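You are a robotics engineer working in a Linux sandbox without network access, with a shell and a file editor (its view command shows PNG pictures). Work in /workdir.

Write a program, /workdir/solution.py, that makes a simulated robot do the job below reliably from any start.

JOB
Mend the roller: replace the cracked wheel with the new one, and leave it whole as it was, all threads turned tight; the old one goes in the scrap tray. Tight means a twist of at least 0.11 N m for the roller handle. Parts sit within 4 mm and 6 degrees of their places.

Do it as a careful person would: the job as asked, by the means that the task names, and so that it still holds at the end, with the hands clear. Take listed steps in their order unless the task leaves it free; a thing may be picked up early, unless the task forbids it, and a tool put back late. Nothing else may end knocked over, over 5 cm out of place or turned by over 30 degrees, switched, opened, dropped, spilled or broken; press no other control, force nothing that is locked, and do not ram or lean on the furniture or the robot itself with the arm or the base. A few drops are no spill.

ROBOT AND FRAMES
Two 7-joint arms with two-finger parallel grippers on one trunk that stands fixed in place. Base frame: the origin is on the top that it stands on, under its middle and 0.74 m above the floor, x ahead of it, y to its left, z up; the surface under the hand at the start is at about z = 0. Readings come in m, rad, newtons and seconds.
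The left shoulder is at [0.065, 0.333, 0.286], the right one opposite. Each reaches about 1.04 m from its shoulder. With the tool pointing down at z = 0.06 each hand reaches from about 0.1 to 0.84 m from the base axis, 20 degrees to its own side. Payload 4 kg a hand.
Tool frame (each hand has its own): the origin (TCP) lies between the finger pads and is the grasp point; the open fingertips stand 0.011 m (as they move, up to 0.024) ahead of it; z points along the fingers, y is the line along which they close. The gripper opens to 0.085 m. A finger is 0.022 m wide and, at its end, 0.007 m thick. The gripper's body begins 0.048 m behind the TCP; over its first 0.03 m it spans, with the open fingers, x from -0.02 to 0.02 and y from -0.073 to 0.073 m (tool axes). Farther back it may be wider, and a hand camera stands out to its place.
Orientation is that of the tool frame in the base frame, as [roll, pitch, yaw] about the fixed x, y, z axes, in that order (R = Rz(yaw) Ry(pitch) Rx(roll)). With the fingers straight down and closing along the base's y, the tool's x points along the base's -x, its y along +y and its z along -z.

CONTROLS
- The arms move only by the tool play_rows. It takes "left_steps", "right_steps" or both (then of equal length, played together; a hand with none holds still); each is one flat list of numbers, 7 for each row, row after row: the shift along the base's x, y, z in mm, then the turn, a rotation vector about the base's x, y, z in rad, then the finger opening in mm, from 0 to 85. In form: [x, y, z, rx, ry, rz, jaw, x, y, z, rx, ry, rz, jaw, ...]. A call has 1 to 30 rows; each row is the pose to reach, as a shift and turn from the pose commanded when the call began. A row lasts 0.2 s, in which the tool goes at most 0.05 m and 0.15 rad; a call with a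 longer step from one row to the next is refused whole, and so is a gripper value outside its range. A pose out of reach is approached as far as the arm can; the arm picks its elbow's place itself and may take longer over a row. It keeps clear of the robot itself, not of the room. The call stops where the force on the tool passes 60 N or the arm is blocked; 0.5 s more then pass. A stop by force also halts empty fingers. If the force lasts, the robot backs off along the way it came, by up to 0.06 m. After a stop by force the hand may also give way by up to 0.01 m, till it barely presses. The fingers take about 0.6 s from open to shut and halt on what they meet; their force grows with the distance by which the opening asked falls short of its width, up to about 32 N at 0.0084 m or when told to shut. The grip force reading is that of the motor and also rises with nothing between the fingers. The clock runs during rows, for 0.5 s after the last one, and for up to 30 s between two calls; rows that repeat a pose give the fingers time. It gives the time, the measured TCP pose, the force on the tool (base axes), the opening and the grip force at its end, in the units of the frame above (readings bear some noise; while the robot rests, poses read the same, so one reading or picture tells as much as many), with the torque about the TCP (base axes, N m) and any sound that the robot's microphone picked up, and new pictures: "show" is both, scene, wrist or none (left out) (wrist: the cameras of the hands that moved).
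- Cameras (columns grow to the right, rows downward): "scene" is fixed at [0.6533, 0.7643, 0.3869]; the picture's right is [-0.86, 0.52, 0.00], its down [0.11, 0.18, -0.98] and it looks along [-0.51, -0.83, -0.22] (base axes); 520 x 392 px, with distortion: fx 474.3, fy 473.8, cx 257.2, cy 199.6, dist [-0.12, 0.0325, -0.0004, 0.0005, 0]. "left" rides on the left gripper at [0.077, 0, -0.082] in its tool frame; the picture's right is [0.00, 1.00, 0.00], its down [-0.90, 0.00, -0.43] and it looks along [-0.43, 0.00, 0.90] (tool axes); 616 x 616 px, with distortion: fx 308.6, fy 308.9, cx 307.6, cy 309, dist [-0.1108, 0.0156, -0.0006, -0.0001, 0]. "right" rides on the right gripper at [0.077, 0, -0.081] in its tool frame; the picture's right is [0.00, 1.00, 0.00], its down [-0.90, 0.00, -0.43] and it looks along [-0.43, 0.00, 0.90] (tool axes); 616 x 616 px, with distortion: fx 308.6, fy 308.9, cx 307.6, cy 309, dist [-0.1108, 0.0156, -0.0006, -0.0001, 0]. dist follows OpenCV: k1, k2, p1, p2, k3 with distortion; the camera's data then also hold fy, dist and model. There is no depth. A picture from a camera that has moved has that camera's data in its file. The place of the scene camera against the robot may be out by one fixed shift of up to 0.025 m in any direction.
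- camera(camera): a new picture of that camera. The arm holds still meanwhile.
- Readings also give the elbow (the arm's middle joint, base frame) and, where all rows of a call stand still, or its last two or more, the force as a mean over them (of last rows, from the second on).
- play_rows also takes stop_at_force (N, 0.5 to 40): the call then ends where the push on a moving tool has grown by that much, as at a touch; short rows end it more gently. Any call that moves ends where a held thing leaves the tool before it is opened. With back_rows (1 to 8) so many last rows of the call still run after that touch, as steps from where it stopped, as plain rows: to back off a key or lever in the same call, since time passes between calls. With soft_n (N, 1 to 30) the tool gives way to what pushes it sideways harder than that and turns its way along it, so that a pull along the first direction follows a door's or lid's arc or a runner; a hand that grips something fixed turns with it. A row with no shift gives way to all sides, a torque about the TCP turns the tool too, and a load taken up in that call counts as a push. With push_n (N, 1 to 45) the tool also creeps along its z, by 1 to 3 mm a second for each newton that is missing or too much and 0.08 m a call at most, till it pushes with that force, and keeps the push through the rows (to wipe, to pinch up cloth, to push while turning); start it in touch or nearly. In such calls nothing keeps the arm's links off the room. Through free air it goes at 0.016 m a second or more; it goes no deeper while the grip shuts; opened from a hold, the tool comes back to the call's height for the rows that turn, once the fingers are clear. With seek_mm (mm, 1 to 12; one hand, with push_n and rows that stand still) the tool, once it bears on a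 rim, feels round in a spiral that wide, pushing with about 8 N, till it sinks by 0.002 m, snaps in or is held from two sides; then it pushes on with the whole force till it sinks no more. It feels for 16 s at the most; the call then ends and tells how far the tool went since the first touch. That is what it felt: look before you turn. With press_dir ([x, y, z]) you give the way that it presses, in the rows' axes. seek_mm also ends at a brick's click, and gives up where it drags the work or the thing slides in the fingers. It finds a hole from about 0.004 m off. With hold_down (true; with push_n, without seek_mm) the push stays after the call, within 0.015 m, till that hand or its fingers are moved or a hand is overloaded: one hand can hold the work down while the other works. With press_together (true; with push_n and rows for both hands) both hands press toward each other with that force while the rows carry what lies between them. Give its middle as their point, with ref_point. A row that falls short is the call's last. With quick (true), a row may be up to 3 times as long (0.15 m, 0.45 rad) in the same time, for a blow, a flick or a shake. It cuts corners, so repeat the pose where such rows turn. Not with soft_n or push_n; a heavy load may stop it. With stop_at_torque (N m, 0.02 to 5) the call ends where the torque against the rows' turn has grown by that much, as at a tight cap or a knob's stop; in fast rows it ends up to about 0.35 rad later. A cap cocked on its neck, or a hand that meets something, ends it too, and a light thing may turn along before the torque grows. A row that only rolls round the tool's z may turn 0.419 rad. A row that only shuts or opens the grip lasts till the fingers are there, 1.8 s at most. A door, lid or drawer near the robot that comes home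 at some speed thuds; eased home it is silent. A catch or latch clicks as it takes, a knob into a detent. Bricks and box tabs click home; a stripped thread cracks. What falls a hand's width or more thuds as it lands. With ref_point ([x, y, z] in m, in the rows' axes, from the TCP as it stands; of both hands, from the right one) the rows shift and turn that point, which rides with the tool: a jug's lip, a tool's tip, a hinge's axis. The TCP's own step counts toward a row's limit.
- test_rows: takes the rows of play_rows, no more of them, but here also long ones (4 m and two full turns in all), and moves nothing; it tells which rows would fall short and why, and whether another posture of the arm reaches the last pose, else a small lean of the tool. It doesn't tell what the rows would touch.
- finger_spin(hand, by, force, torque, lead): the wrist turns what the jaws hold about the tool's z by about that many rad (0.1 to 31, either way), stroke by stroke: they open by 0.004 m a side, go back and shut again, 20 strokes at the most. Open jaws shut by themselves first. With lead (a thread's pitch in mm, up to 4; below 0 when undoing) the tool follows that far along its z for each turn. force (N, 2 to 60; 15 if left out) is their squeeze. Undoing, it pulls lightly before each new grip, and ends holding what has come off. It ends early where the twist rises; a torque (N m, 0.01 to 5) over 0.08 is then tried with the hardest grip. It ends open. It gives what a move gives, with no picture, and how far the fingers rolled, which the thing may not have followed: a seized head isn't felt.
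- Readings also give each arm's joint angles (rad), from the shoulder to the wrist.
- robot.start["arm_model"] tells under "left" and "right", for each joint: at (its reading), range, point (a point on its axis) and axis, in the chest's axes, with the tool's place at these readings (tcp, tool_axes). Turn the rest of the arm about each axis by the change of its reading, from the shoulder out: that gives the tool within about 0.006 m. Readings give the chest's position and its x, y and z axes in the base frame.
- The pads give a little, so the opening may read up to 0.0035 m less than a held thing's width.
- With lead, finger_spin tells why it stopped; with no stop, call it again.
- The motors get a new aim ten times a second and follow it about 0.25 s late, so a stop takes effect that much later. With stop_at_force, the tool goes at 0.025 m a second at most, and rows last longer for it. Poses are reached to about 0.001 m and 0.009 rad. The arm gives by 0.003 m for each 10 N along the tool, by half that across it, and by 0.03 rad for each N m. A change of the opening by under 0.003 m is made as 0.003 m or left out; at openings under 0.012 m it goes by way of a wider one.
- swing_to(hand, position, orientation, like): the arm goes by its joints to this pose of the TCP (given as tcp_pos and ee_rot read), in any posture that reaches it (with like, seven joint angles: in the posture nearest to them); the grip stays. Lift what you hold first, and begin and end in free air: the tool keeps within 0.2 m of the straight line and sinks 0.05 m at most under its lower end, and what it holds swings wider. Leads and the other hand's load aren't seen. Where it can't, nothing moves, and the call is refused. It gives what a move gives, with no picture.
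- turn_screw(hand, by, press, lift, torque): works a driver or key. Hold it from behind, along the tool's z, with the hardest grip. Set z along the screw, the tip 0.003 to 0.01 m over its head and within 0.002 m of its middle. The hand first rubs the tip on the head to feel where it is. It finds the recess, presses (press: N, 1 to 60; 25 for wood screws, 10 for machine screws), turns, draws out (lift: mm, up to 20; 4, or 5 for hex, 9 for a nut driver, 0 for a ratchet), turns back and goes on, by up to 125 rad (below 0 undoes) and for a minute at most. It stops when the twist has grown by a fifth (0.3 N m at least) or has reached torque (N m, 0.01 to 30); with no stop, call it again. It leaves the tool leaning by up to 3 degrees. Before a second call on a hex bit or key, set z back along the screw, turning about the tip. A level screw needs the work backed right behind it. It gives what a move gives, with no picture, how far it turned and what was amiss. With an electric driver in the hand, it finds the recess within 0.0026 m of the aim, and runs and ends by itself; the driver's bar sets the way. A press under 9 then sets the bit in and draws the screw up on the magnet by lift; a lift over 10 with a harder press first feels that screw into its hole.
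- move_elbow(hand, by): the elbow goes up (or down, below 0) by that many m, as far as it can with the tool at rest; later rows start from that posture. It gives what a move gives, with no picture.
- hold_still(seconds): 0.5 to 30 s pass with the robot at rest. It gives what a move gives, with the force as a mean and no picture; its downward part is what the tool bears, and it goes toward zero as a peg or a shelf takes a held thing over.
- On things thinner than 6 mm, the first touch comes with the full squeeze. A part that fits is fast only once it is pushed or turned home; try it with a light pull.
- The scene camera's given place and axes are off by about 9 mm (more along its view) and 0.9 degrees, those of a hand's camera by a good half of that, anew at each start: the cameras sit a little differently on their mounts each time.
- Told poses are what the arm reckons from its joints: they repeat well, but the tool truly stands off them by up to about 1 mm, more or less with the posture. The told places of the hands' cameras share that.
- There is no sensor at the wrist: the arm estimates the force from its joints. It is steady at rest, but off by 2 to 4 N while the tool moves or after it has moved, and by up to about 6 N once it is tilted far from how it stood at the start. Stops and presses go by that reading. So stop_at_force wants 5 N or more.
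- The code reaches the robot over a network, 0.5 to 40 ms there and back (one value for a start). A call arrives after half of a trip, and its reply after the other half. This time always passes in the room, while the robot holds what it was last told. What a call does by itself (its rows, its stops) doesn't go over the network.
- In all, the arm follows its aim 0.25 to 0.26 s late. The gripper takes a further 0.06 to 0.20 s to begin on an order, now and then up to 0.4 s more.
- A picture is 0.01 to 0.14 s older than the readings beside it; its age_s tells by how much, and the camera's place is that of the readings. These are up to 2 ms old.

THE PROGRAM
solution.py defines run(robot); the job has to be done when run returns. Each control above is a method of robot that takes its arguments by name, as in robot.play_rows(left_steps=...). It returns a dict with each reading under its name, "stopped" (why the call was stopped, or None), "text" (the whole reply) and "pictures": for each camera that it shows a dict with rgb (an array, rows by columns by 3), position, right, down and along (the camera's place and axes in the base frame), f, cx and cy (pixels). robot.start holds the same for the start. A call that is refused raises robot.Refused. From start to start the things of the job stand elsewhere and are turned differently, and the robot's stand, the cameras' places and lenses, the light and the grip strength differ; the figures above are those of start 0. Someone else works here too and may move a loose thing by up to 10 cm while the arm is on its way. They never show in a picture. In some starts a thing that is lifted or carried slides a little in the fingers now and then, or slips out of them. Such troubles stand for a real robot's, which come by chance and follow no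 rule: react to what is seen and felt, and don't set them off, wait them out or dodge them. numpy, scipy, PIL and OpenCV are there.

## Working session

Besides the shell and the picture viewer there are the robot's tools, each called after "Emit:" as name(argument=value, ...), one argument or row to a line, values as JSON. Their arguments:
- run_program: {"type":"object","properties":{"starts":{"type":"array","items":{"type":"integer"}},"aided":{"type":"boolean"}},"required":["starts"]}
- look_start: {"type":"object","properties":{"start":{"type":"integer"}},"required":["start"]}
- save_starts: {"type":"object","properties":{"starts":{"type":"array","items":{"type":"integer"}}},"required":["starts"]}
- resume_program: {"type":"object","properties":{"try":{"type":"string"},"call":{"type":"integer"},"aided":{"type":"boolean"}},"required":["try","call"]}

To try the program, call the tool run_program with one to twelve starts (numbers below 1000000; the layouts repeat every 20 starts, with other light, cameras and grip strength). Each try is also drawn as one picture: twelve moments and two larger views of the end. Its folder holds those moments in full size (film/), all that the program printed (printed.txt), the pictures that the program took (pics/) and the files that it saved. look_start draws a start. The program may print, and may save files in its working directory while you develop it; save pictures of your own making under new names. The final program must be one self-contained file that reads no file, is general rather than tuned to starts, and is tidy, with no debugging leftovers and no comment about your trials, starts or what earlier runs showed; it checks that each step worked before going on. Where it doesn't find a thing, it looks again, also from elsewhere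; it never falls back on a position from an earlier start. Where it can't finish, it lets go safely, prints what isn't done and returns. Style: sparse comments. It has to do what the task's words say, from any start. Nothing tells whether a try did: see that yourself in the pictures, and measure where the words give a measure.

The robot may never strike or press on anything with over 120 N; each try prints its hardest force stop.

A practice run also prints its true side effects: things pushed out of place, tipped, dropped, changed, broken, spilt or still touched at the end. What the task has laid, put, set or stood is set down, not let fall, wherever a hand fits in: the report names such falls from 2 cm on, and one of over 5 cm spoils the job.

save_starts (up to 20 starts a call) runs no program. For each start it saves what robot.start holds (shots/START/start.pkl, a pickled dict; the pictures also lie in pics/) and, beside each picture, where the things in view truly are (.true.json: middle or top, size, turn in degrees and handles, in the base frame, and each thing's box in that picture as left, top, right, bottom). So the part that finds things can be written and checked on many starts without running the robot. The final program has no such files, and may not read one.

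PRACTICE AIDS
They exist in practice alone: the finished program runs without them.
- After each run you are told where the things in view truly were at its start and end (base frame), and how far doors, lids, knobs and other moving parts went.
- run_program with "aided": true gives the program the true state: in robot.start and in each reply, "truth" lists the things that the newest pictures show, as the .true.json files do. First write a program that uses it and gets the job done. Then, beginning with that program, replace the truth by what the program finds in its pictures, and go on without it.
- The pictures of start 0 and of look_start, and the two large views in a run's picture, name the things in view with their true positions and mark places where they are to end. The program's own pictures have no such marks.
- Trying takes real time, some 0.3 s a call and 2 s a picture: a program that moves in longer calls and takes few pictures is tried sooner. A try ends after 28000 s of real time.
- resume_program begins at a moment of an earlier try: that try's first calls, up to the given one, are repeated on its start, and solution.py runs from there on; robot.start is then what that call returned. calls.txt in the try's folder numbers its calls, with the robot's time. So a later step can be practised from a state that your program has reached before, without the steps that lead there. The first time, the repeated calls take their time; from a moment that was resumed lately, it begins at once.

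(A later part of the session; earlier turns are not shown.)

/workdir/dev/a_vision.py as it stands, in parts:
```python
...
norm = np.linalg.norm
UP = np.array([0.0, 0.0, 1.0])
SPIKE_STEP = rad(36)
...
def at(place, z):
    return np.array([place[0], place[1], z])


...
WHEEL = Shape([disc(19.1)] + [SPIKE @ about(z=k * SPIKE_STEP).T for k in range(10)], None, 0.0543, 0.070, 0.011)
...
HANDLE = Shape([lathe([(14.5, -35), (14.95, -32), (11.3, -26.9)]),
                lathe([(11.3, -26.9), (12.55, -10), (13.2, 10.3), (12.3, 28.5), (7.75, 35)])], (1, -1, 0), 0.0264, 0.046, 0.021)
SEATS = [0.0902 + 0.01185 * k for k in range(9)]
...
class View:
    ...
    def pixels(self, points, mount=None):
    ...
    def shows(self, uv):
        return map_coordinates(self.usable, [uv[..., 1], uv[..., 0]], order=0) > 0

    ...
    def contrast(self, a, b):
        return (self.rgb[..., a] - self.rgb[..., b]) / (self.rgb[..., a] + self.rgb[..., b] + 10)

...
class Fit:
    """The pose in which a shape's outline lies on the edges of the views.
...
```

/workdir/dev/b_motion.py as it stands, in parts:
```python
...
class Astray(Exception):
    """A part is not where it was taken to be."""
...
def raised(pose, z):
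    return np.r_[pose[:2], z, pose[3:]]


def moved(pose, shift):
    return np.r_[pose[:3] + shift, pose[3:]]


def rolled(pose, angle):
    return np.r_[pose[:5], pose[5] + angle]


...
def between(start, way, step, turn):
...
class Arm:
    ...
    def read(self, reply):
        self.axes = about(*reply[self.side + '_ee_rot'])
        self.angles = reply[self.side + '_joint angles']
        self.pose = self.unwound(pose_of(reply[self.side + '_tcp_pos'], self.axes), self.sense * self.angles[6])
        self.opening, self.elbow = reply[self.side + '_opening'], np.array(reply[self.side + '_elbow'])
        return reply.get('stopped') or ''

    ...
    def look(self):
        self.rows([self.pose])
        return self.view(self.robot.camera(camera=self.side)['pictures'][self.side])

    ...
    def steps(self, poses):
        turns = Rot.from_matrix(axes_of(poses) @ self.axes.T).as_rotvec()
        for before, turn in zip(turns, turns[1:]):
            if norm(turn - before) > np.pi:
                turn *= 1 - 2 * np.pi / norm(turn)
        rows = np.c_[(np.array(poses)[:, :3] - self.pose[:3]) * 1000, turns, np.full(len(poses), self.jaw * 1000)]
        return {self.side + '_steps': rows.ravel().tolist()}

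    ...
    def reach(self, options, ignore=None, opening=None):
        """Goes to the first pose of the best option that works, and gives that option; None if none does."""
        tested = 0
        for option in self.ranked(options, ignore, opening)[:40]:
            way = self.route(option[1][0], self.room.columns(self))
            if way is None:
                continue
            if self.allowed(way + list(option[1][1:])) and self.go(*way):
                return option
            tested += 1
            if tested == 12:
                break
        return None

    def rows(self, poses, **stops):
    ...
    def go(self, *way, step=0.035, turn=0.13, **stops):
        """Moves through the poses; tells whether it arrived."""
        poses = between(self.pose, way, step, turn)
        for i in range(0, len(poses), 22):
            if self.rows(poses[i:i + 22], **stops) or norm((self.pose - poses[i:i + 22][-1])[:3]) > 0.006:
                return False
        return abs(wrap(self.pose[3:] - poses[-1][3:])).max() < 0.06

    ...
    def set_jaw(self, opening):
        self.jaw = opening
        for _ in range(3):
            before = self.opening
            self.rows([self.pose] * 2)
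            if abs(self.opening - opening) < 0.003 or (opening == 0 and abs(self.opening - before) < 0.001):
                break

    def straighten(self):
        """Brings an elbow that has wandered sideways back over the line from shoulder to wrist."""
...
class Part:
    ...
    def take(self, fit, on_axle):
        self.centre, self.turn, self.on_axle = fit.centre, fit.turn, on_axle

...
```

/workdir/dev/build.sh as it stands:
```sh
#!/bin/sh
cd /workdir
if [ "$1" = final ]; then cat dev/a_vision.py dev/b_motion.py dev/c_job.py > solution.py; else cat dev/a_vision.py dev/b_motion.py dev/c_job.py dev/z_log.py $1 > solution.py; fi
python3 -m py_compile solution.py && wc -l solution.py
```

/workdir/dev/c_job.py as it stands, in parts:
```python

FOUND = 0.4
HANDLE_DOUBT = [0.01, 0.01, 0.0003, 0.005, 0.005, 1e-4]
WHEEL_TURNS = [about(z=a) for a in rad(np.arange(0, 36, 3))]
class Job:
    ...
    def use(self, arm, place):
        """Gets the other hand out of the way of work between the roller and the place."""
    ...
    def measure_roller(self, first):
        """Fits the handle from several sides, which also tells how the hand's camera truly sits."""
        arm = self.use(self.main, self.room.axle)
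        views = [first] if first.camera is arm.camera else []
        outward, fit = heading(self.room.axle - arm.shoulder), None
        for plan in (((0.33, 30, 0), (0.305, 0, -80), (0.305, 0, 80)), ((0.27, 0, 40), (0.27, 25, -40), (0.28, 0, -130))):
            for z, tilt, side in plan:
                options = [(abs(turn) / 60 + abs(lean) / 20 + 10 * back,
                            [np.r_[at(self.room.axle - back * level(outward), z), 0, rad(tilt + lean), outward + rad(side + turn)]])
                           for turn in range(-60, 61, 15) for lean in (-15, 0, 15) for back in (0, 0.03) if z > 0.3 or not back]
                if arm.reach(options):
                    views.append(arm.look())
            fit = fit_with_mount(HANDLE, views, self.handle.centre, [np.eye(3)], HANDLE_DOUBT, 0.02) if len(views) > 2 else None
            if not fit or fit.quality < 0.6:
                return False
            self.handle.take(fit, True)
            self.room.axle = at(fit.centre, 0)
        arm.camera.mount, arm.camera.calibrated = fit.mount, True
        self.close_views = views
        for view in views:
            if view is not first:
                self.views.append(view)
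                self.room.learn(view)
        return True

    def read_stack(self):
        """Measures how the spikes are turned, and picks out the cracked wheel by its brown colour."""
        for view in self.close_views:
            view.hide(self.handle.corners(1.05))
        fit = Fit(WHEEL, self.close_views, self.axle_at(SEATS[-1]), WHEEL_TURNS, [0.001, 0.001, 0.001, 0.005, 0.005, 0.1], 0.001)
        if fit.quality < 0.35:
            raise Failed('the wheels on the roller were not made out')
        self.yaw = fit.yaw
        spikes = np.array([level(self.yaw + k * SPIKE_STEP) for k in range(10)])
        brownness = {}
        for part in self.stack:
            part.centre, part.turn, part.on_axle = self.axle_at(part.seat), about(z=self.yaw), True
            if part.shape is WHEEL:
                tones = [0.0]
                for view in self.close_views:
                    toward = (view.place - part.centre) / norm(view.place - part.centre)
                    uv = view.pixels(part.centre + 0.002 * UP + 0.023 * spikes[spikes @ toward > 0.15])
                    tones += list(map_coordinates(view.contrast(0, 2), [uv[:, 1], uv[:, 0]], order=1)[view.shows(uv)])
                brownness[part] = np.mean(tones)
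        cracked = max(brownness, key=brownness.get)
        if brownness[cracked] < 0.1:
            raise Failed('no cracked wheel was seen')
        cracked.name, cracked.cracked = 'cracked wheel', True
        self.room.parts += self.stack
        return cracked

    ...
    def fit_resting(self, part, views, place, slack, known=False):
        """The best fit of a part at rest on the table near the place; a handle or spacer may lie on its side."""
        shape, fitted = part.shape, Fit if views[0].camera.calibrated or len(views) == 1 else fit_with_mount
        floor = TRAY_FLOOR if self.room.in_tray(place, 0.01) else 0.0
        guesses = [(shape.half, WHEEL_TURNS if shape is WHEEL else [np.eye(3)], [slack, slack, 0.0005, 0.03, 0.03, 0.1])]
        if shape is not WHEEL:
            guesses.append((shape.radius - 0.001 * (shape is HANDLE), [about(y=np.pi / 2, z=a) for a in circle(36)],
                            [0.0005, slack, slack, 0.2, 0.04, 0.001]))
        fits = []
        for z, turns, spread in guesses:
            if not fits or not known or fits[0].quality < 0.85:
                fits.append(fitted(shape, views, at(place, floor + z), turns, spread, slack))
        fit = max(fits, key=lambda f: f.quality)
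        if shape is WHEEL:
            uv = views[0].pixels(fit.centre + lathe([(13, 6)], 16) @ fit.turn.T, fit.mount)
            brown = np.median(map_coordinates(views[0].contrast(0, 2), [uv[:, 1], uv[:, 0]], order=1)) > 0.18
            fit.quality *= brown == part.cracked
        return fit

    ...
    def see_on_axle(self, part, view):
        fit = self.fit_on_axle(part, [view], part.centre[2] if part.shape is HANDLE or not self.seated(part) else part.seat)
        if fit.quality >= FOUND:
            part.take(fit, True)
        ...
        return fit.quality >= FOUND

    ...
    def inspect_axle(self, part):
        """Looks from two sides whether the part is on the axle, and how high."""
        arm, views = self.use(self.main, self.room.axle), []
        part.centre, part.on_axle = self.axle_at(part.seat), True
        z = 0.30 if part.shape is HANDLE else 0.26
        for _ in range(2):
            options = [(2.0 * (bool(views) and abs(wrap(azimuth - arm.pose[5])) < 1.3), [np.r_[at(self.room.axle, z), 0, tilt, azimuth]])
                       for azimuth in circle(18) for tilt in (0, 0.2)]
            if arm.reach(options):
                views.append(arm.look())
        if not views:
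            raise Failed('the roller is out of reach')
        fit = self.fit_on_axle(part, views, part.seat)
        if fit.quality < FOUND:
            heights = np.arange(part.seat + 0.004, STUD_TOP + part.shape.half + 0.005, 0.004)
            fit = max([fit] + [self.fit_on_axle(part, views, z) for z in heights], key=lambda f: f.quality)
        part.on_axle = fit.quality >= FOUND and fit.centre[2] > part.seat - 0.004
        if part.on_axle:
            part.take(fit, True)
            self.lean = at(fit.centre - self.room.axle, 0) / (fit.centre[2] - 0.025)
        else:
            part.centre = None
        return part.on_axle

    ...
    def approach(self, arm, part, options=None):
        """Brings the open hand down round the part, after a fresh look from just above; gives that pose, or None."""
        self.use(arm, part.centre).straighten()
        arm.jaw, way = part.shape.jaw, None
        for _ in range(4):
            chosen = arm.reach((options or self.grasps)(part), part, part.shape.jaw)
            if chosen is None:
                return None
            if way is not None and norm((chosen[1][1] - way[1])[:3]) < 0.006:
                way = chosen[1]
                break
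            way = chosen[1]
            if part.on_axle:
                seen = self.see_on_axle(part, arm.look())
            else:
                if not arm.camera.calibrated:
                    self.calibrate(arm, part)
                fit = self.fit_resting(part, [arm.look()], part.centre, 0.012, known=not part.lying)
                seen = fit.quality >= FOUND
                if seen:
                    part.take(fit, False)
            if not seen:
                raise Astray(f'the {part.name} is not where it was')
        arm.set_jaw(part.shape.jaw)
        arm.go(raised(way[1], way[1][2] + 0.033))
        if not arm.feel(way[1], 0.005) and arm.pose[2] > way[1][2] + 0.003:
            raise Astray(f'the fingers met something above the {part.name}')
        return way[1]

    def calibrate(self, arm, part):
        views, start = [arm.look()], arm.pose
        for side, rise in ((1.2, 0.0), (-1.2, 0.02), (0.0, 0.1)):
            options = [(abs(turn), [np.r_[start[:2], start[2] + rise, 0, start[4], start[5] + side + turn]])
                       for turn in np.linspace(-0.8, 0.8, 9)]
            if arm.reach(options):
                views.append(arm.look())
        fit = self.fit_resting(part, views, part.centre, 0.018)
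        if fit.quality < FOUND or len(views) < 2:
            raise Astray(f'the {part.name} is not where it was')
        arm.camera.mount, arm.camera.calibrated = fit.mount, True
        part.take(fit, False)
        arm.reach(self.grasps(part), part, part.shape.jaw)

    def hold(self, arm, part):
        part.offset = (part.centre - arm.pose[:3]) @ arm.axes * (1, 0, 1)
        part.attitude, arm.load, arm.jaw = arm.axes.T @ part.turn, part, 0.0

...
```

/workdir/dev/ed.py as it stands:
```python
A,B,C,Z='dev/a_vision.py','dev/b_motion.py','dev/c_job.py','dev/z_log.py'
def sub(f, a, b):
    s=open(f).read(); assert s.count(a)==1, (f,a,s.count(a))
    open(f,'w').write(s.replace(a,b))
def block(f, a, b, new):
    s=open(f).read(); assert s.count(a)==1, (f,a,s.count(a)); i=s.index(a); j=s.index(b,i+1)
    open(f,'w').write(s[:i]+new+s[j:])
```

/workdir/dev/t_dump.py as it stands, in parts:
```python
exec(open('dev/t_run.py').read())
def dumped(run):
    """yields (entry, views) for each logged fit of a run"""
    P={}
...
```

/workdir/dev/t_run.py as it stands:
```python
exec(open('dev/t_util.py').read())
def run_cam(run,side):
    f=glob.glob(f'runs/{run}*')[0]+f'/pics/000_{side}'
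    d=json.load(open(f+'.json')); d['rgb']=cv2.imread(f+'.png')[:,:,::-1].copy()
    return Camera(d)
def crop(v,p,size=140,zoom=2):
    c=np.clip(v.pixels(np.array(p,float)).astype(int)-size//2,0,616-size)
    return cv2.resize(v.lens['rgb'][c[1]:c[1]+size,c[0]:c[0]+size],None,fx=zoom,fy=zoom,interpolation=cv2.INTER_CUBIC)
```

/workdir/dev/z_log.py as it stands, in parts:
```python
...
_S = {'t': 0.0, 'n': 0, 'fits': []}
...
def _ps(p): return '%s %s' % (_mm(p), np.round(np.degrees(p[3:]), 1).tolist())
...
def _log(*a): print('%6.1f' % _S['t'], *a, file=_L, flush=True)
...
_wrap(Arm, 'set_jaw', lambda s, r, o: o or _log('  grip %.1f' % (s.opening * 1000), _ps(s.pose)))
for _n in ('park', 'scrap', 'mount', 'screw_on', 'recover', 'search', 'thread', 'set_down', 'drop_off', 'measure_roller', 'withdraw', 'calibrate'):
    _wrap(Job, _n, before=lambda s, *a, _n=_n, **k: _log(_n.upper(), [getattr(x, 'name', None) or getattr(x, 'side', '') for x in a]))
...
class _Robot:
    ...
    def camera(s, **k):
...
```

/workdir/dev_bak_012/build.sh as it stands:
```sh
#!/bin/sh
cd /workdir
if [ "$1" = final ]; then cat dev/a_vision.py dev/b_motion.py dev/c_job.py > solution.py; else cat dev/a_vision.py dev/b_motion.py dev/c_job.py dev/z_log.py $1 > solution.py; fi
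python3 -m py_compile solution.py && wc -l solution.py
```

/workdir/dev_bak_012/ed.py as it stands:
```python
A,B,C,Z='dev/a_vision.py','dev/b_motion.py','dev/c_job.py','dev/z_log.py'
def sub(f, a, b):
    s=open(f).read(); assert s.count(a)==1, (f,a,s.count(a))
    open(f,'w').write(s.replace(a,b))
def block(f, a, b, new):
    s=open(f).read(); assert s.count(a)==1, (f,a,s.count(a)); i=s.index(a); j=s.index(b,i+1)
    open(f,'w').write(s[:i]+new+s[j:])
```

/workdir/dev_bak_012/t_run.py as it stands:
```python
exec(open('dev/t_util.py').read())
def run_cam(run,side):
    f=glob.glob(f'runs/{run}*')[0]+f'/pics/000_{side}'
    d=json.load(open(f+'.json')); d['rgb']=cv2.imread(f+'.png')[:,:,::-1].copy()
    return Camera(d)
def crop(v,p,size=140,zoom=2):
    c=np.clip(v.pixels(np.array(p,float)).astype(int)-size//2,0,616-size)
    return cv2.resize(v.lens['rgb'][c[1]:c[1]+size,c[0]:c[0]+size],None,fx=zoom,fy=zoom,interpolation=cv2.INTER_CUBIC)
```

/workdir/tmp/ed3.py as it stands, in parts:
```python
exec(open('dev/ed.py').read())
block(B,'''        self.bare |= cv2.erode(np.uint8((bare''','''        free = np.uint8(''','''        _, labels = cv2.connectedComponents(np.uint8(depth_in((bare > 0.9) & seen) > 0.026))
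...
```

```bash
cd /workdir; cat > tmp/t6.py <<'EOF'
exec(open('dev/t_dump.py').read())
for run in sorted(glob.glob('runs/01[23]_*')):
    run=run[5:]
    for e,views in dumped(run):
        if e['shape']==0 and len(e['views'])>3 and e['centre'][2]>0.17:
            V=views(); f=Fit(WHEEL,V,*e['a'],**e['k'])
            spikes=np.array([[np.cos(a),np.sin(a),0] for a in f.yaw+np.arange(10)*SPIKE_STEP]); out=[]
            for z in SEATS[::2]:
                tones=[0.0]; c=at(f.centre,z)
                for view in V:
                    toward=(view.place-c)/norm(view.place-c)
                    uv=view.pixels(c+0.002*UP+0.023*spikes[spikes@toward>0.15])
                    tones+=list(map_coordinates(view.contrast(0,2),[uv[:,1],uv[:,0]],order=1)[view.shows(uv)])
                out.append(round(float(np.mean(tones)),2))
            print(run,out,len(tones)); break
EOF
python3 tmp/t6.py
```

```text
012_start21 [-0.03, 0.03, 0.21, -0.04, -0.05] 18
012_start22 [-0.01, 0.01, 0.23, -0.02, -0.03] 18
012_start24 [0.01, 0.06, 0.24, 0.0, -0.01] 19
012_start26 [0.02, 0.04, 0.3, 0.02, 0.0] 18
012_start27 [0.02, 0.06, 0.31, 0.01, -0.0] 17
012_start29 [-0.0, 0.03, 0.26, -0.01, -0.02] 18
012_start32 [0.03, 0.1, 0.29, 0.03, 0.01] 19
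012_start34 [-0.01, 0.06, 0.22, -0.01, -0.02] 18
012_start35 [0.02, 0.06, 0.28, 0.03, 0.0] 19
012_start36 [0.02, 0.05, 0.3, 0.03, 0.01] 17
013_start20 [0.02, 0.07, 0.18, 0.01, 0.0] 18
013_start22 [-0.01, 0.04, 0.24, -0.02, -0.03] 18
013_start23 [0.01, 0.06, 0.27, 0.01, -0.01] 18
013_start25 [0.01, 0.04, 0.25, 0.02, 0.02] 18
013_start28 [-0.0, 0.04, 0.22, -0.01, -0.02] 18
013_start30 [0.01, 0.07, 0.28, 0.0, -0.0] 18
013_start31 [-0.02, 0.01, 0.26, -0.03, -0.04] 18
013_start33 [-0.02, 0.02, 0.26, -0.03, -0.03] 18
013_start35 [0.0, 0.05, 0.24, 0.01, -0.0] 20
013_start36 [0.02, 0.05, 0.31, 0.03, 0.02] 17
013_start37 [0.02, 0.04, 0.27, 0.01, 0.0] 17
013_start38 [-0.01, 0.03, 0.24, -0.02, -0.03] 18
```

```bash
cd /workdir; cat > tmp/ed4.py <<'EOF'
exec(open('dev/ed.py').read())
sub(C,"order=1)) > 0.18\n","order=1)) > 0.1\n")
sub(C,"if brownness[cracked] < 0.1:","if brownness[cracked] < np.median(list(brownness.values())) + 0.07:")
block(C,'''            if part.on_axle:
                seen = self.see_on_axle(part, arm.look())''','''        arm.set_jaw(part.shape.jaw)
        arm.go(raised(way[1]''','''            if not self.see_from_above(arm, part):
                raise Astray(f'the {part.name} is not where it was')
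''')
block(C,'''    def calibrate(self, arm, part):''','''    def hold(self''','''    def look_round(self, arm):
        """Pictures from where the hand is, then from other sides, where the glare falls differently."""
        start = arm.pose
        yield arm.look()
        for side, rise in ((1.3, 0.0), (-1.3, 0.02), (0.0, 0.1)):
            if arm.reach([(abs(turn), [rolled(moved(start, rise * UP), side + turn)]) for turn in np.linspace(-0.8, 0.8, 9)]):
                yield arm.look()

    def see_from_above(self, arm, part):
        views, fits = self.look_round(arm), []
        if part.on_axle:
            return any(self.see_on_axle(part, view) for view in views)
        for group in ([view] for view in views) if arm.camera.calibrated else [list(views)]:
            fits.append(self.fit_resting(part, group, part.centre, 0.012 if arm.camera.calibrated else 0.018, not part.lying))
            if fits[-1].quality > CLEAR:
                break
        fit = max(fits, key=lambda f: f.quality)
        if fit.quality >= FOUND:
            part.take(fit, False)
            if len(group) > 1:
                arm.camera.mount, arm.camera.calibrated = fit.mount, True
        return fit.quality >= FOUND

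''')
sub(C,"FOUND = 0.4\n","FOUND, CLEAR = 0.4, 0.52\n")
sub(B,'''            if tested == 12:''','''            if tested == 25:''')
sub(C,'''        arm = self.use(self.main, self.room.axle)
        views = [first] if''','''        arm = self.use(self.main, self.room.axle)
        arm.straighten()
        views = [first] if''')
sub(C,"HANDLE_DOUBT, 0.02) if len(views) > 2 else None","HANDLE_DOUBT, 0.02) if len(views) > 1 else None")
sub(Z,", 'withdraw', 'calibrate')",", 'withdraw')")
EOF
python3 tmp/ed4.py; sed -n '/def approach/,/def look_round/p' dev/c_job.py
cat > dev/z_drop.py <<'EOF'


# ---- practice only: lets parts fall now and then, to exercise the recovery ----
_rng = np.random.default_rng()
_dropped = {}
_go = Arm.go
def _go2(self, *way, **k):
    part = self.load
    if part and not k.get('stop_at_force') and not part.on_axle and self.pose[2] > 0.05 and _dropped.get(id(part), 0) < 1 \
            and _rng.random() < (0.3 if part.shape is HANDLE else 0.16):
        _dropped[id(part)] = 1
        poses = between(self.pose, way, 0.035, 0.13)
        n = int(_rng.integers(1, len(poses) + 1))
        if n > 1: self.rows(poses[:min(n - 1, 22)])
        self.jaw = part.shape.width + 0.01
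        self.read(self.robot.play_rows(**self.steps(poses[min(n - 1, 22):][:3]))); self.jaw = 0.0
        self.read(self.robot.play_rows(**self.steps([self.pose] * 6)))
        _log('DROPPED', part.name, _ps(self.pose)); print('(test drop of %s at %d s)' % (part.name, _S['t']))
        self.rows([self.pose])
    return _go(self, *way, **k)
Arm.go = _go2
EOF
dev/build.sh dev/z_drop.py
```

```text
    def approach(self, arm, part, options=None):
        """Brings the open hand down round the part, after a fresh look from just above; gives that pose, or None."""
        self.use(arm, part.centre).straighten()
        arm.jaw, way = part.shape.jaw, None
        for _ in range(4):
            chosen = arm.reach((options or self.grasps)(part), part, part.shape.jaw)
            if chosen is None:
                return None
            if way is not None and norm((chosen[1][1] - way[1])[:3]) < 0.006:
                way = chosen[1]
                break
            way = chosen[1]
            if not self.see_from_above(arm, part):
                raise Astray(f'the {part.name} is not where it was')
        arm.set_jaw(part.shape.jaw)
        arm.go(raised(way[1], way[1][2] + 0.033))
        if not arm.feel(way[1], 0.005) and arm.pose[2] > way[1][2] + 0.003:
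            raise Astray(f'the fingers met something above the {part.name}')
        return way[1]

    def look_round(self, arm):
1519 solution.py
```

Emit:
run_program(
  starts=[40,41,45,46,47,49,55,57],
  aided=true,
)

```text
start 40: the program ran to its end; ended at 541 s after 429 calls; force stops 0; side effects: none; picture: runs/014_start40/film.png
truly, at the start (base frame, m): wheel middle [0.2, 0.052, 0.09], turned 180.0 degrees; spacer middle [0.2, 0.052, 0.102], turned -180.0 degrees; wheel middle [0.2, 0.052, 0.114], turned -180.0 degrees; spacer middle [0.2, 0.052, 0.126], turned -180.0 degrees; wheel middle [0.293, -0.047, 0.006], turned 76.0 degrees; spacer middle [0.2, 0.052, 0.149], turned 180.0 degrees; wheel middle [0.2, 0.052, 0.161], turned 180.0 degrees; spacer middle [0.2, 0.052, 0.173], turned 180.0 degrees; wheel middle [0.2, 0.052, 0.185], turned 180.0 degrees; roller handle middle [0.2, 0.052, 0.229], turned 180.0 degrees; cracked wheel middle [0.2, 0.052, 0.138], turned -180.0 degrees; scrap tray top [0.42, 0.032, 0.004], turned 180.0 degrees; dough roller axle middle [0.2, 0.052, 0.107], turned 180.0 degrees; scrap tray middle [0.42, 0.032, 0.013], turned 180.0 degrees
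truly, at the end (base frame, m): wheel middle [0.199, 0.052, 0.09], turned 180.0 degrees; spacer middle [0.199, 0.052, 0.102], turned 180.0 degrees; wheel middle [0.199, 0.052, 0.114], turned 180.0 degrees; spacer middle [0.199, 0.052, 0.126], turned 180.0 degrees; wheel middle [0.28, 0.27, 0.006], turned 66.0 degrees; spacer middle [0.377, -0.274, 0.006], turned 168.0 degrees; wheel middle [0.424, -0.13, 0.006], turned 138.0 degrees; spacer middle [0.328, -0.178, 0.006], turned 167.0 degrees; wheel middle [0.445, 0.192, 0.006], turned -3.0 degrees; roller handle middle [0.301, 0.152, 0.035], turned 169.0 degrees; cracked wheel middle [0.424, 0.031, 0.01], turned -120.0 degrees; scrap tray top [0.42, 0.032, 0.004], turned 180.0 degrees; dough roller axle middle [0.2, 0.052, 0.107], turned -180.0 degrees; scrap tray middle [0.42, 0.032, 0.013], turned 180.0 degrees
(test drop of handle at 162 s)
the handle slipped from the fingers; looking again
(test drop of wheel at 197 s)
the wheel slipped from the fingers; looking again
(test drop of cracked wheel at 324 s)
the cracked wheel slipped from the fingers; looking again
(test drop of new wheel at 479 s)
the new wheel slipped from the fingers; looking again
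Traceback (most recent call last):
  File "solution.py", line 1490, in run
    try: _run(_Robot(robot))
         ~~~~^^^^^^^^^^^^^^^
  File "solution.py", line 1405, in run
    job.mend()
    ~~~~~~~~^^
  File "solution.py", line 738, in mend
    self.persist(step, part)
    ~~~~~~~~~~~~^^^^^^^^^^^^
  File "solution.py", line 744, in persist
    return step(part)
  File "solution.py", line 1424, in g
    r = f(self, *a, **k)
  File "solution.py", line 1368, in mount
    self.put_on(part)
    ~~~~~~~~~~~^^^^^^
  File "solution.py", line 1350, in put_on
    self.fetch(part)
    ~~~~~~~~~~^^^^^^
  File "solution.py", line 1175, in fetch
    arm = next((a for a in (self.main, self.other(self.main)) if self.can_grasp(a, part) and self.pick(a, part)), None)
  File "solution.py", line 1175, in <genexpr>
    arm = next((a for a in (self.main, self.other(self.main)) if self.can_grasp(a, part) and self.pick(a, part)), None)
                                                                                             ~~~~~~~~~^^^^^^^^^
  File "solution.py", line 1085, in pick
    if self.approach(arm, part) is None:
       ~~~~~~~~~~~~~^^^^^^^^^^^
  File "solution.py", line 1033, in approach
    self.use(arm, part.centre).straighten()
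    ~~~~~~~~~~~~~~~~~~~~~~~~~~~~~~~~~~~~~^^
  File "solution.py", line 1424, in g
    r = f(self, *a, **k)
  File "solution.py", line 618, in straighten
    if not (self.allowed([high]) and self.go(high)):
            ~~~~~~~~~~~~^^^^^^^^
  File "solution.py", line 1425, in g
    if after: after(self, r, *a, **k)
              ~~~~~^^^^^^^^^^^^^^^^^^
  File "solution.py", line 1434, in <lambda>
    _wrap(Arm, 'allowed', lambda s, r, w: r or _log('  not allowed', _ps(w[3]), s.robot.test_rows(**s.steps(between(s.pose, w, 0.4, 0.7)))['text'][:200].replace('\n', ' ')))
                                                                         ~^^^
IndexError: list index out of range

END sim 541 cpu 37 pics 50

start 41: the program ran to its end; ended at 949 s after 700 calls; force stops 0; side effects: none; picture: runs/014_start41/film.png
truly, at the start (base frame, m): wheel middle [0.198, -0.05, 0.09], turned -90.0 degrees; spacer middle [0.198, -0.05, 0.102], turned -90.0 degrees; wheel middle [0.198, -0.05, 0.114], turned -90.0 degrees; spacer middle [0.198, -0.05, 0.126], turned -90.0 degrees; wheel middle [0.181, -0.189, 0.006], turned 82.0 degrees; spacer middle [0.198, -0.05, 0.149], turned -90.0 degrees; wheel middle [0.198, -0.05, 0.161], turned -90.0 degrees; spacer middle [0.198, -0.05, 0.173], turned -90.0 degrees; wheel middle [0.198, -0.05, 0.185], turned -90.0 degrees; roller handle middle [0.198, -0.05, 0.229], turned -90.0 degrees; cracked wheel middle [0.198, -0.05, 0.138], turned -90.0 degrees; scrap tray top [0.218, 0.17, 0.004], turned -90.0 degrees; dough roller axle middle [0.198, -0.05, 0.107], turned -90.0 degrees; leaflet middle [0.561, -0.383, 0.133], turned -74.0 degrees
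truly, at the end (base frame, m): wheel middle [0.198, -0.05, 0.09], turned -88.0 degrees; spacer middle [0.198, -0.05, 0.102], turned -88.0 degrees; wheel middle [0.198, -0.05, 0.114], turned -88.0 degrees; spacer middle [0.198, -0.05, 0.126], turned -88.0 degrees; wheel middle [0.198, -0.05, 0.138], turned 92.0 degrees; spacer middle [0.198, -0.05, 0.149], turned 17.0 degrees; wheel middle [0.198, -0.05, 0.161], turned -88.0 degrees; spacer middle [0.198, -0.05, 0.173], turned 120.0 degrees; wheel middle [0.198, -0.05, 0.185], turned -88.0 degrees; roller handle middle [0.198, -0.05, 0.229], turned -78.0 degrees; cracked wheel middle [0.222, 0.168, 0.01], turned -144.0 degrees; scrap tray top [0.218, 0.17, 0.004], turned -90.0 degrees; leaflet middle [0.561, -0.383, 0.133], turned -74.0 degrees
(test drop of cracked wheel at 296 s)
the cracked wheel slipped from the fingers; looking again
(test drop of spacer at 451 s)
the spacer slipped from the fingers; looking again
(test drop of spacer at 565 s)
the spacer slipped from the fingers; looking again
(test drop of wheel at 671 s)
the wheel slipped from the fingers; looking again
(test drop of handle at 730 s)
the handle slipped from the fingers; looking again
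The roller is mended and the cracked wheel lies in the scrap tray.
END sim 949 cpu 52 pics 82

start 45: the program ran to its end; ended at 890 s after 624 calls; force stops 0; side effects: none; picture: runs/014_start45/film.png
truly, at the start (base frame, m): wheel middle [0.198, 0.25, 0.09], turned -90.0 degrees; spacer middle [0.198, 0.25, 0.102], turned -90.0 degrees; wheel middle [0.198, 0.25, 0.114], turned -90.0 degrees; spacer middle [0.198, 0.25, 0.126], turned -90.0 degrees; wheel middle [0.271, 0.093, 0.006], turned -90.0 degrees; spacer middle [0.198, 0.25, 0.149], turned -90.0 degrees; wheel middle [0.198, 0.25, 0.161], turned -90.0 degrees; spacer middle [0.198, 0.25, 0.173], turned -90.0 degrees; wheel middle [0.198, 0.25, 0.185], turned -90.0 degrees; roller handle middle [0.198, 0.25, 0.229], turned -90.0 degrees; cracked wheel middle [0.198, 0.25, 0.138], turned -90.0 degrees; scrap tray top [0.218, 0.47, 0.004], turned -90.0 degrees; leaflet middle [0.506, -0.003, 0.133], turned -108.0 degrees; dough roller axle middle [0.198, 0.25, 0.107], turned -90.0 degrees; scrap tray middle [0.218, 0.47, 0.013], turned -90.0 degrees
truly, at the end (base frame, m): wheel middle [0.198, 0.25, 0.09], turned -87.0 degrees; spacer middle [0.198, 0.25, 0.102], turned -87.0 degrees; wheel middle [0.198, 0.25, 0.114], turned -87.0 degrees; spacer middle [0.198, 0.25, 0.126], turned -87.0 degrees; wheel middle [0.198, 0.25, 0.138], turned -89.0 degrees; spacer middle [0.198, 0.25, 0.149], turned -100.0 degrees; wheel middle [0.198, 0.25, 0.161], turned 128.0 degrees; spacer middle [0.198, 0.25, 0.173], turned -40.0 degrees; wheel middle [0.198, 0.25, 0.185], turned -124.0 degrees; roller handle middle [0.198, 0.25, 0.229], turned -149.0 degrees; cracked wheel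 middle [0.23, 0.473, 0.01], turned 35.0 degrees; scrap tray top [0.218, 0.47, 0.004], turned -90.0 degrees
(test drop of wheel at 280 s)
the wheel slipped from the fingers; looking again
(test drop of spacer at 314 s)
the spacer slipped from the fingers; looking again
(test drop of handle at 658 s)
The roller is mended and the cracked wheel lies in the scrap tray.
END sim 890 cpu 50 pics 72

start 46: the program ran to its end; ended at 784 s after 558 calls; force stops 0; side effects: none; picture: runs/014_start46/film.png
truly, at the start (base frame, m): wheel middle [0.5, -0.052, 0.09], turned 0.0 degrees; spacer middle [0.5, -0.052, 0.102], turned 0.0 degrees; wheel middle [0.5, -0.052, 0.114], turned 0.0 degrees; spacer middle [0.5, -0.052, 0.126], turned 0.0 degrees; wheel middle [0.732, -0.018, 0.006], turned 19.0 degrees; spacer middle [0.5, -0.052, 0.149], turned 0.0 degrees; wheel middle [0.5, -0.052, 0.161], turned 0.0 degrees; spacer middle [0.5, -0.052, 0.173], turned 0.0 degrees; wheel middle [0.5, -0.052, 0.185], turned 0.0 degrees; roller handle middle [0.5, -0.052, 0.229], turned 0.0 degrees; cracked wheel middle [0.5, -0.052, 0.138], turned 0.0 degrees; scrap tray top [0.28, -0.032, 0.004], turned 0.0 degrees; dough roller axle middle [0.5, -0.052, 0.107], turned 0.0 degrees; scrap tray middle [0.28, -0.032, 0.013], turned 0.0 degrees
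truly, at the end (base frame, m): wheel middle [0.5, -0.053, 0.09], turned 0.0 degrees; spacer middle [0.5, -0.053, 0.102], turned 0.0 degrees; wheel middle [0.5, -0.053, 0.114], turned 0.0 degrees; spacer middle [0.5, -0.053, 0.126], turned 0.0 degrees; wheel middle [0.5, -0.052, 0.138], turned 0.0 degrees; spacer middle [0.5, -0.052, 0.149], turned -42.0 degrees; wheel middle [0.5, -0.052, 0.161], turned -1.0 degrees; spacer middle [0.5, -0.052, 0.173], turned 26.0 degrees; wheel middle [0.501, -0.052, 0.185], turned 1.0 degrees; roller handle middle [0.5, -0.052, 0.229], turned 52.0 degrees; cracked wheel middle [0.282, -0.022, 0.01], turned 55.0 degrees; scrap tray top [0.28, -0.032, 0.004], turned 0.0 degrees
(test drop of handle at 159 s)
the handle slipped from the fingers; looking again
the spacer slipped from the fingers; looking again
(test drop of cracked wheel at 310 s)
the cracked wheel slipped from the fingers; looking again
(test drop of spacer at 493 s)
the spacer slipped from the fingers; looking again
(test drop of wheel at 531 s)
the wheel slipped from the fingers; looking again
The roller is mended and the cracked wheel lies in the scrap tray.
END sim 784 cpu 37 pics 68

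start 47: the program ran to its end; ended at 544 s after 430 calls; force stops 0; side effects: none; picture: runs/014_start47/film.png
truly, at the start (base frame, m): wheel middle [0.5, -0.052, 0.09], turned 0.0 degrees; spacer middle [0.5, -0.052, 0.102], turned 0.0 degrees; wheel middle [0.5, -0.052, 0.114], turned 0.0 degrees; spacer middle [0.5, -0.052, 0.126], turned 0.0 degrees; wheel middle [0.511, 0.058, 0.006], turned 113.0 degrees; spacer middle [0.5, -0.052, 0.149], turned 0.0 degrees; wheel middle [0.5, -0.052, 0.161], turned 0.0 degrees; spacer middle [0.5, -0.052, 0.173], turned 0.0 degrees; wheel middle [0.5, -0.052, 0.185], turned 0.0 degrees; roller handle middle [0.5, -0.052, 0.229], turned 0.0 degrees; cracked wheel middle [0.5, -0.052, 0.138], turned 0.0 degrees; scrap tray top [0.28, -0.032, 0.004], turned 0.0 degrees; dough roller axle middle [0.5, -0.052, 0.107], turned 0.0 degrees
truly, at the end (base frame, m): wheel middle [0.499, -0.052, 0.09], turned 0.0 degrees; spacer middle [0.5, -0.052, 0.102], turned 0.0 degrees; wheel middle [0.5, -0.052, 0.114], turned 0.0 degrees; spacer middle [0.5, -0.052, 0.126], turned 0.0 degrees; wheel middle [0.5, -0.052, 0.138], turned 34.0 degrees; spacer middle [0.5, -0.052, 0.149], turned -41.0 degrees; wheel middle [0.499, -0.052, 0.161], turned -108.0 degrees; spacer middle [0.5, -0.052, 0.173], turned -55.0 degrees; wheel middle [0.5, -0.052, 0.185], turned 1.0 degrees; roller handle middle [0.571, -0.109, 0.014], turned -116.0 degrees; cracked wheel middle [0.285, -0.03, 0.01], turned 54.0 degrees; scrap tray top [0.28, -0.032, 0.004], turned 0.0 degrees
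(test drop of handle at 173 s)
the handle slipped from the fingers; looking again
(test drop of spacer at 237 s)
the spacer slipped from the fingers; looking again
(test drop of spacer at 300 s)
the spacer slipped from the fingers; looking again
Stopped: the handle is out of reach. Not done: screw the handle on tight.
END sim 544 cpu 30 pics 52

start 49: the program ran to its end; ended at 620 s after 512 calls; force stops 0; side effects: none; picture: runs/014_start49/film.png
truly, at the start (base frame, m): wheel middle [0.198, -0.05, 0.09], turned -90.0 degrees; spacer middle [0.198, -0.05, 0.102], turned -90.0 degrees; wheel middle [0.198, -0.05, 0.114], turned -90.0 degrees; spacer middle [0.198, -0.05, 0.126], turned -90.0 degrees; wheel middle [0.116, 0.047, 0.006], turned -146.0 degrees; spacer middle [0.198, -0.05, 0.149], turned -90.0 degrees; wheel middle [0.198, -0.05, 0.161], turned -90.0 degrees; spacer middle [0.198, -0.05, 0.173], turned -90.0 degrees; wheel middle [0.198, -0.05, 0.185], turned -90.0 degrees; roller handle middle [0.198, -0.05, 0.229], turned -90.0 degrees; cracked wheel middle [0.198, -0.05, 0.138], turned -90.0 degrees; scrap tray top [0.218, 0.17, 0.004], turned -90.0 degrees; dough roller axle middle [0.198, -0.05, 0.107], turned -90.0 degrees; leaflet middle [0.541, -0.324, 0.133], turned -89.0 degrees; scrap tray middle [0.218, 0.17, 0.013], turned -90.0 degrees
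truly, at the end (base frame, m): wheel middle [0.197, -0.05, 0.09], turned -90.0 degrees; spacer middle [0.197, -0.05, 0.102], turned -90.0 degrees; wheel middle [0.197, -0.05, 0.114], turned -90.0 degrees; spacer middle [0.197, -0.05, 0.126], turned -90.0 degrees; wheel middle [0.197, -0.05, 0.138], turned 162.0 degrees; spacer middle [0.198, -0.05, 0.149], turned -67.0 degrees; wheel middle [0.198, -0.05, 0.161], turned -163.0 degrees; spacer middle [0.198, -0.05, 0.173], turned -72.0 degrees; wheel middle [0.198, -0.05, 0.185], turned -86.0 degrees; roller handle middle [0.193, 0.079, 0.014], turned -94.0 degrees; cracked wheel middle [0.223, 0.168, 0.01], turned -180.0 degrees; scrap tray top [0.218, 0.17, 0.004], turned -90.0 degrees; dough roller axle middle [0.198, -0.05, 0.107], turned -90.0 degrees; scrap tray middle [0.218, 0.17, 0.013], turned -90.0 degrees; leaflet middle [0.541, -0.324, 0.133], turned -89.0 degrees
(test drop of wheel at 205 s)
the wheel slipped from the fingers; looking again
(test drop of wheel at 263 s)
the wheel slipped from the fingers; looking again
(test drop of spacer at 297 s)
the spacer slipped from the fingers; looking again
(test drop of cracked wheel at 340 s)
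the cracked wheel slipped from the fingers; looking again
(test drop of new wheel at 408 s)
the new wheel slipped from the fingers; looking again
the wheel slipped from the fingers; looking again
(test drop of handle at 602 s)
the handle slipped from the fingers; looking again
Stopped: the handle is out of reach. Not done: screw the handle on tight.
END sim 620 cpu 38 pics 65

start 55: the program ran to its end; ended at 654 s after 489 calls; force stops 4, the hardest at 90 N; side effects: none; picture: runs/014_start55/film.png
truly, at the start (base frame, m): wheel middle [0.198, 0.3, 0.09], turned -90.0 degrees; spacer middle [0.198, 0.3, 0.102], turned -90.0 degrees; wheel middle [0.198, 0.3, 0.114], turned -90.0 degrees; spacer middle [0.198, 0.3, 0.126], turned -90.0 degrees; wheel middle [0.318, 0.268, 0.006], turned 131.0 degrees; spacer middle [0.198, 0.3, 0.149], turned -90.0 degrees; wheel middle [0.198, 0.3, 0.161], turned -90.0 degrees; spacer middle [0.198, 0.3, 0.173], turned -90.0 degrees; wheel middle [0.198, 0.3, 0.185], turned -90.0 degrees; roller handle middle [0.198, 0.3, 0.229], turned -90.0 degrees; cracked wheel middle [0.198, 0.3, 0.138], turned -90.0 degrees; scrap tray top [0.218, 0.52, 0.004], turned -90.0 degrees; dough roller axle middle [0.198, 0.3, 0.107], turned -90.0 degrees
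truly, at the end (base frame, m): wheel middle [0.198, 0.3, 0.09], turned -89.0 degrees; spacer middle [0.198, 0.3, 0.102], turned -89.0 degrees; wheel middle [0.198, 0.3, 0.114], turned -89.0 degrees; spacer middle [0.198, 0.3, 0.126], turned -89.0 degrees; wheel middle [0.198, 0.3, 0.138], turned -89.0 degrees; spacer middle [0.362, 0.162, 0.006], turned -110.0 degrees; wheel middle [0.199, -0.051, 0.006], turned -84.0 degrees; spacer middle [0.28, 0.03, 0.006], turned -99.0 degrees; wheel middle [0.167, 0.078, 0.006], turned -84.0 degrees; roller handle middle [0.266, 0.135, 0.035], turned 38.0 degrees; cracked wheel middle [0.231, 0.523, 0.01], turned 102.0 degrees; scrap tray top [0.218, 0.52, 0.004], turned -90.0 degrees; leaflet middle [0.503, 0.107, 0.133], turned -99.0 degrees
(test drop of cracked wheel at 347 s)
the cracked wheel slipped from the fingers; looking again
(test drop of new wheel at 469 s)
the new wheel slipped from the fingers; looking again
the spacer slipped from the fingers; looking again
Stopped: the spacer is out of reach. Not done: put on the spacer; put on the wheel; put on the spacer; put on the wheel; screw the handle on tight.
END sim 654 cpu 47 pics 53

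start 57: the program ran to its end; ended at 944 s after 702 calls; force stops 0; side effects: none; picture: runs/014_start57/film.png
truly, at the start (base frame, m): wheel middle [0.198, -0.05, 0.09], turned -90.0 degrees; spacer middle [0.198, -0.05, 0.102], turned -90.0 degrees; wheel middle [0.198, -0.05, 0.114], turned -90.0 degrees; spacer middle [0.198, -0.05, 0.126], turned -90.0 degrees; wheel middle [0.081, -0.083, 0.006], turned 43.0 degrees; spacer middle [0.198, -0.05, 0.149], turned -90.0 degrees; wheel middle [0.198, -0.05, 0.161], turned -90.0 degrees; spacer middle [0.198, -0.05, 0.173], turned -90.0 degrees; wheel middle [0.198, -0.05, 0.185], turned -90.0 degrees; roller handle middle [0.198, -0.05, 0.229], turned -90.0 degrees; cracked wheel middle [0.198, -0.05, 0.138], turned -90.0 degrees; scrap tray top [0.218, 0.17, 0.004], turned -90.0 degrees; dough roller axle middle [0.198, -0.05, 0.107], turned -90.0 degrees; leaflet middle [0.513, -0.376, 0.133], turned -101.0 degrees
truly, at the end (base frame, m): wheel middle [0.198, -0.05, 0.09], turned -88.0 degrees; spacer middle [0.198, -0.05, 0.102], turned -88.0 degrees; wheel middle [0.198, -0.05, 0.114], turned -88.0 degrees; spacer middle [0.198, -0.05, 0.126], turned -88.0 degrees; wheel middle [0.198, -0.05, 0.138], turned -89.0 degrees; spacer middle [0.198, -0.05, 0.149], turned 172.0 degrees; wheel middle [0.198, -0.05, 0.161], turned 163.0 degrees; spacer middle [0.198, -0.05, 0.173], turned 6.0 degrees; wheel middle [0.198, -0.05, 0.185], turned -161.0 degrees; roller handle middle [0.198, -0.05, 0.229], turned -97.0 degrees; cracked wheel middle [0.219, 0.17, 0.01], turned 109.0 degrees; scrap tray top [0.218, 0.17, 0.004], turned -90.0 degrees
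(test drop of wheel at 185 s)
the wheel slipped from the fingers; looking again
(test drop of wheel at 239 s)
the wheel slipped from the fingers; looking again
(test drop of spacer at 273 s)
the spacer slipped from the fingers; looking again
(test drop of cracked wheel at 302 s)
the cracked wheel slipped from the fingers; looking again
(test drop of new wheel at 384 s)
the new wheel slipped from the fingers; looking again
(test drop of spacer at 620 s)
the spacer slipped from the fingers; looking again
(test drop of handle at 711 s)
the handle slipped from the fingers; looking again
The roller is mended and the cracked wheel lies in the scrap tray.
END sim 944 cpu 41 pics 82
```

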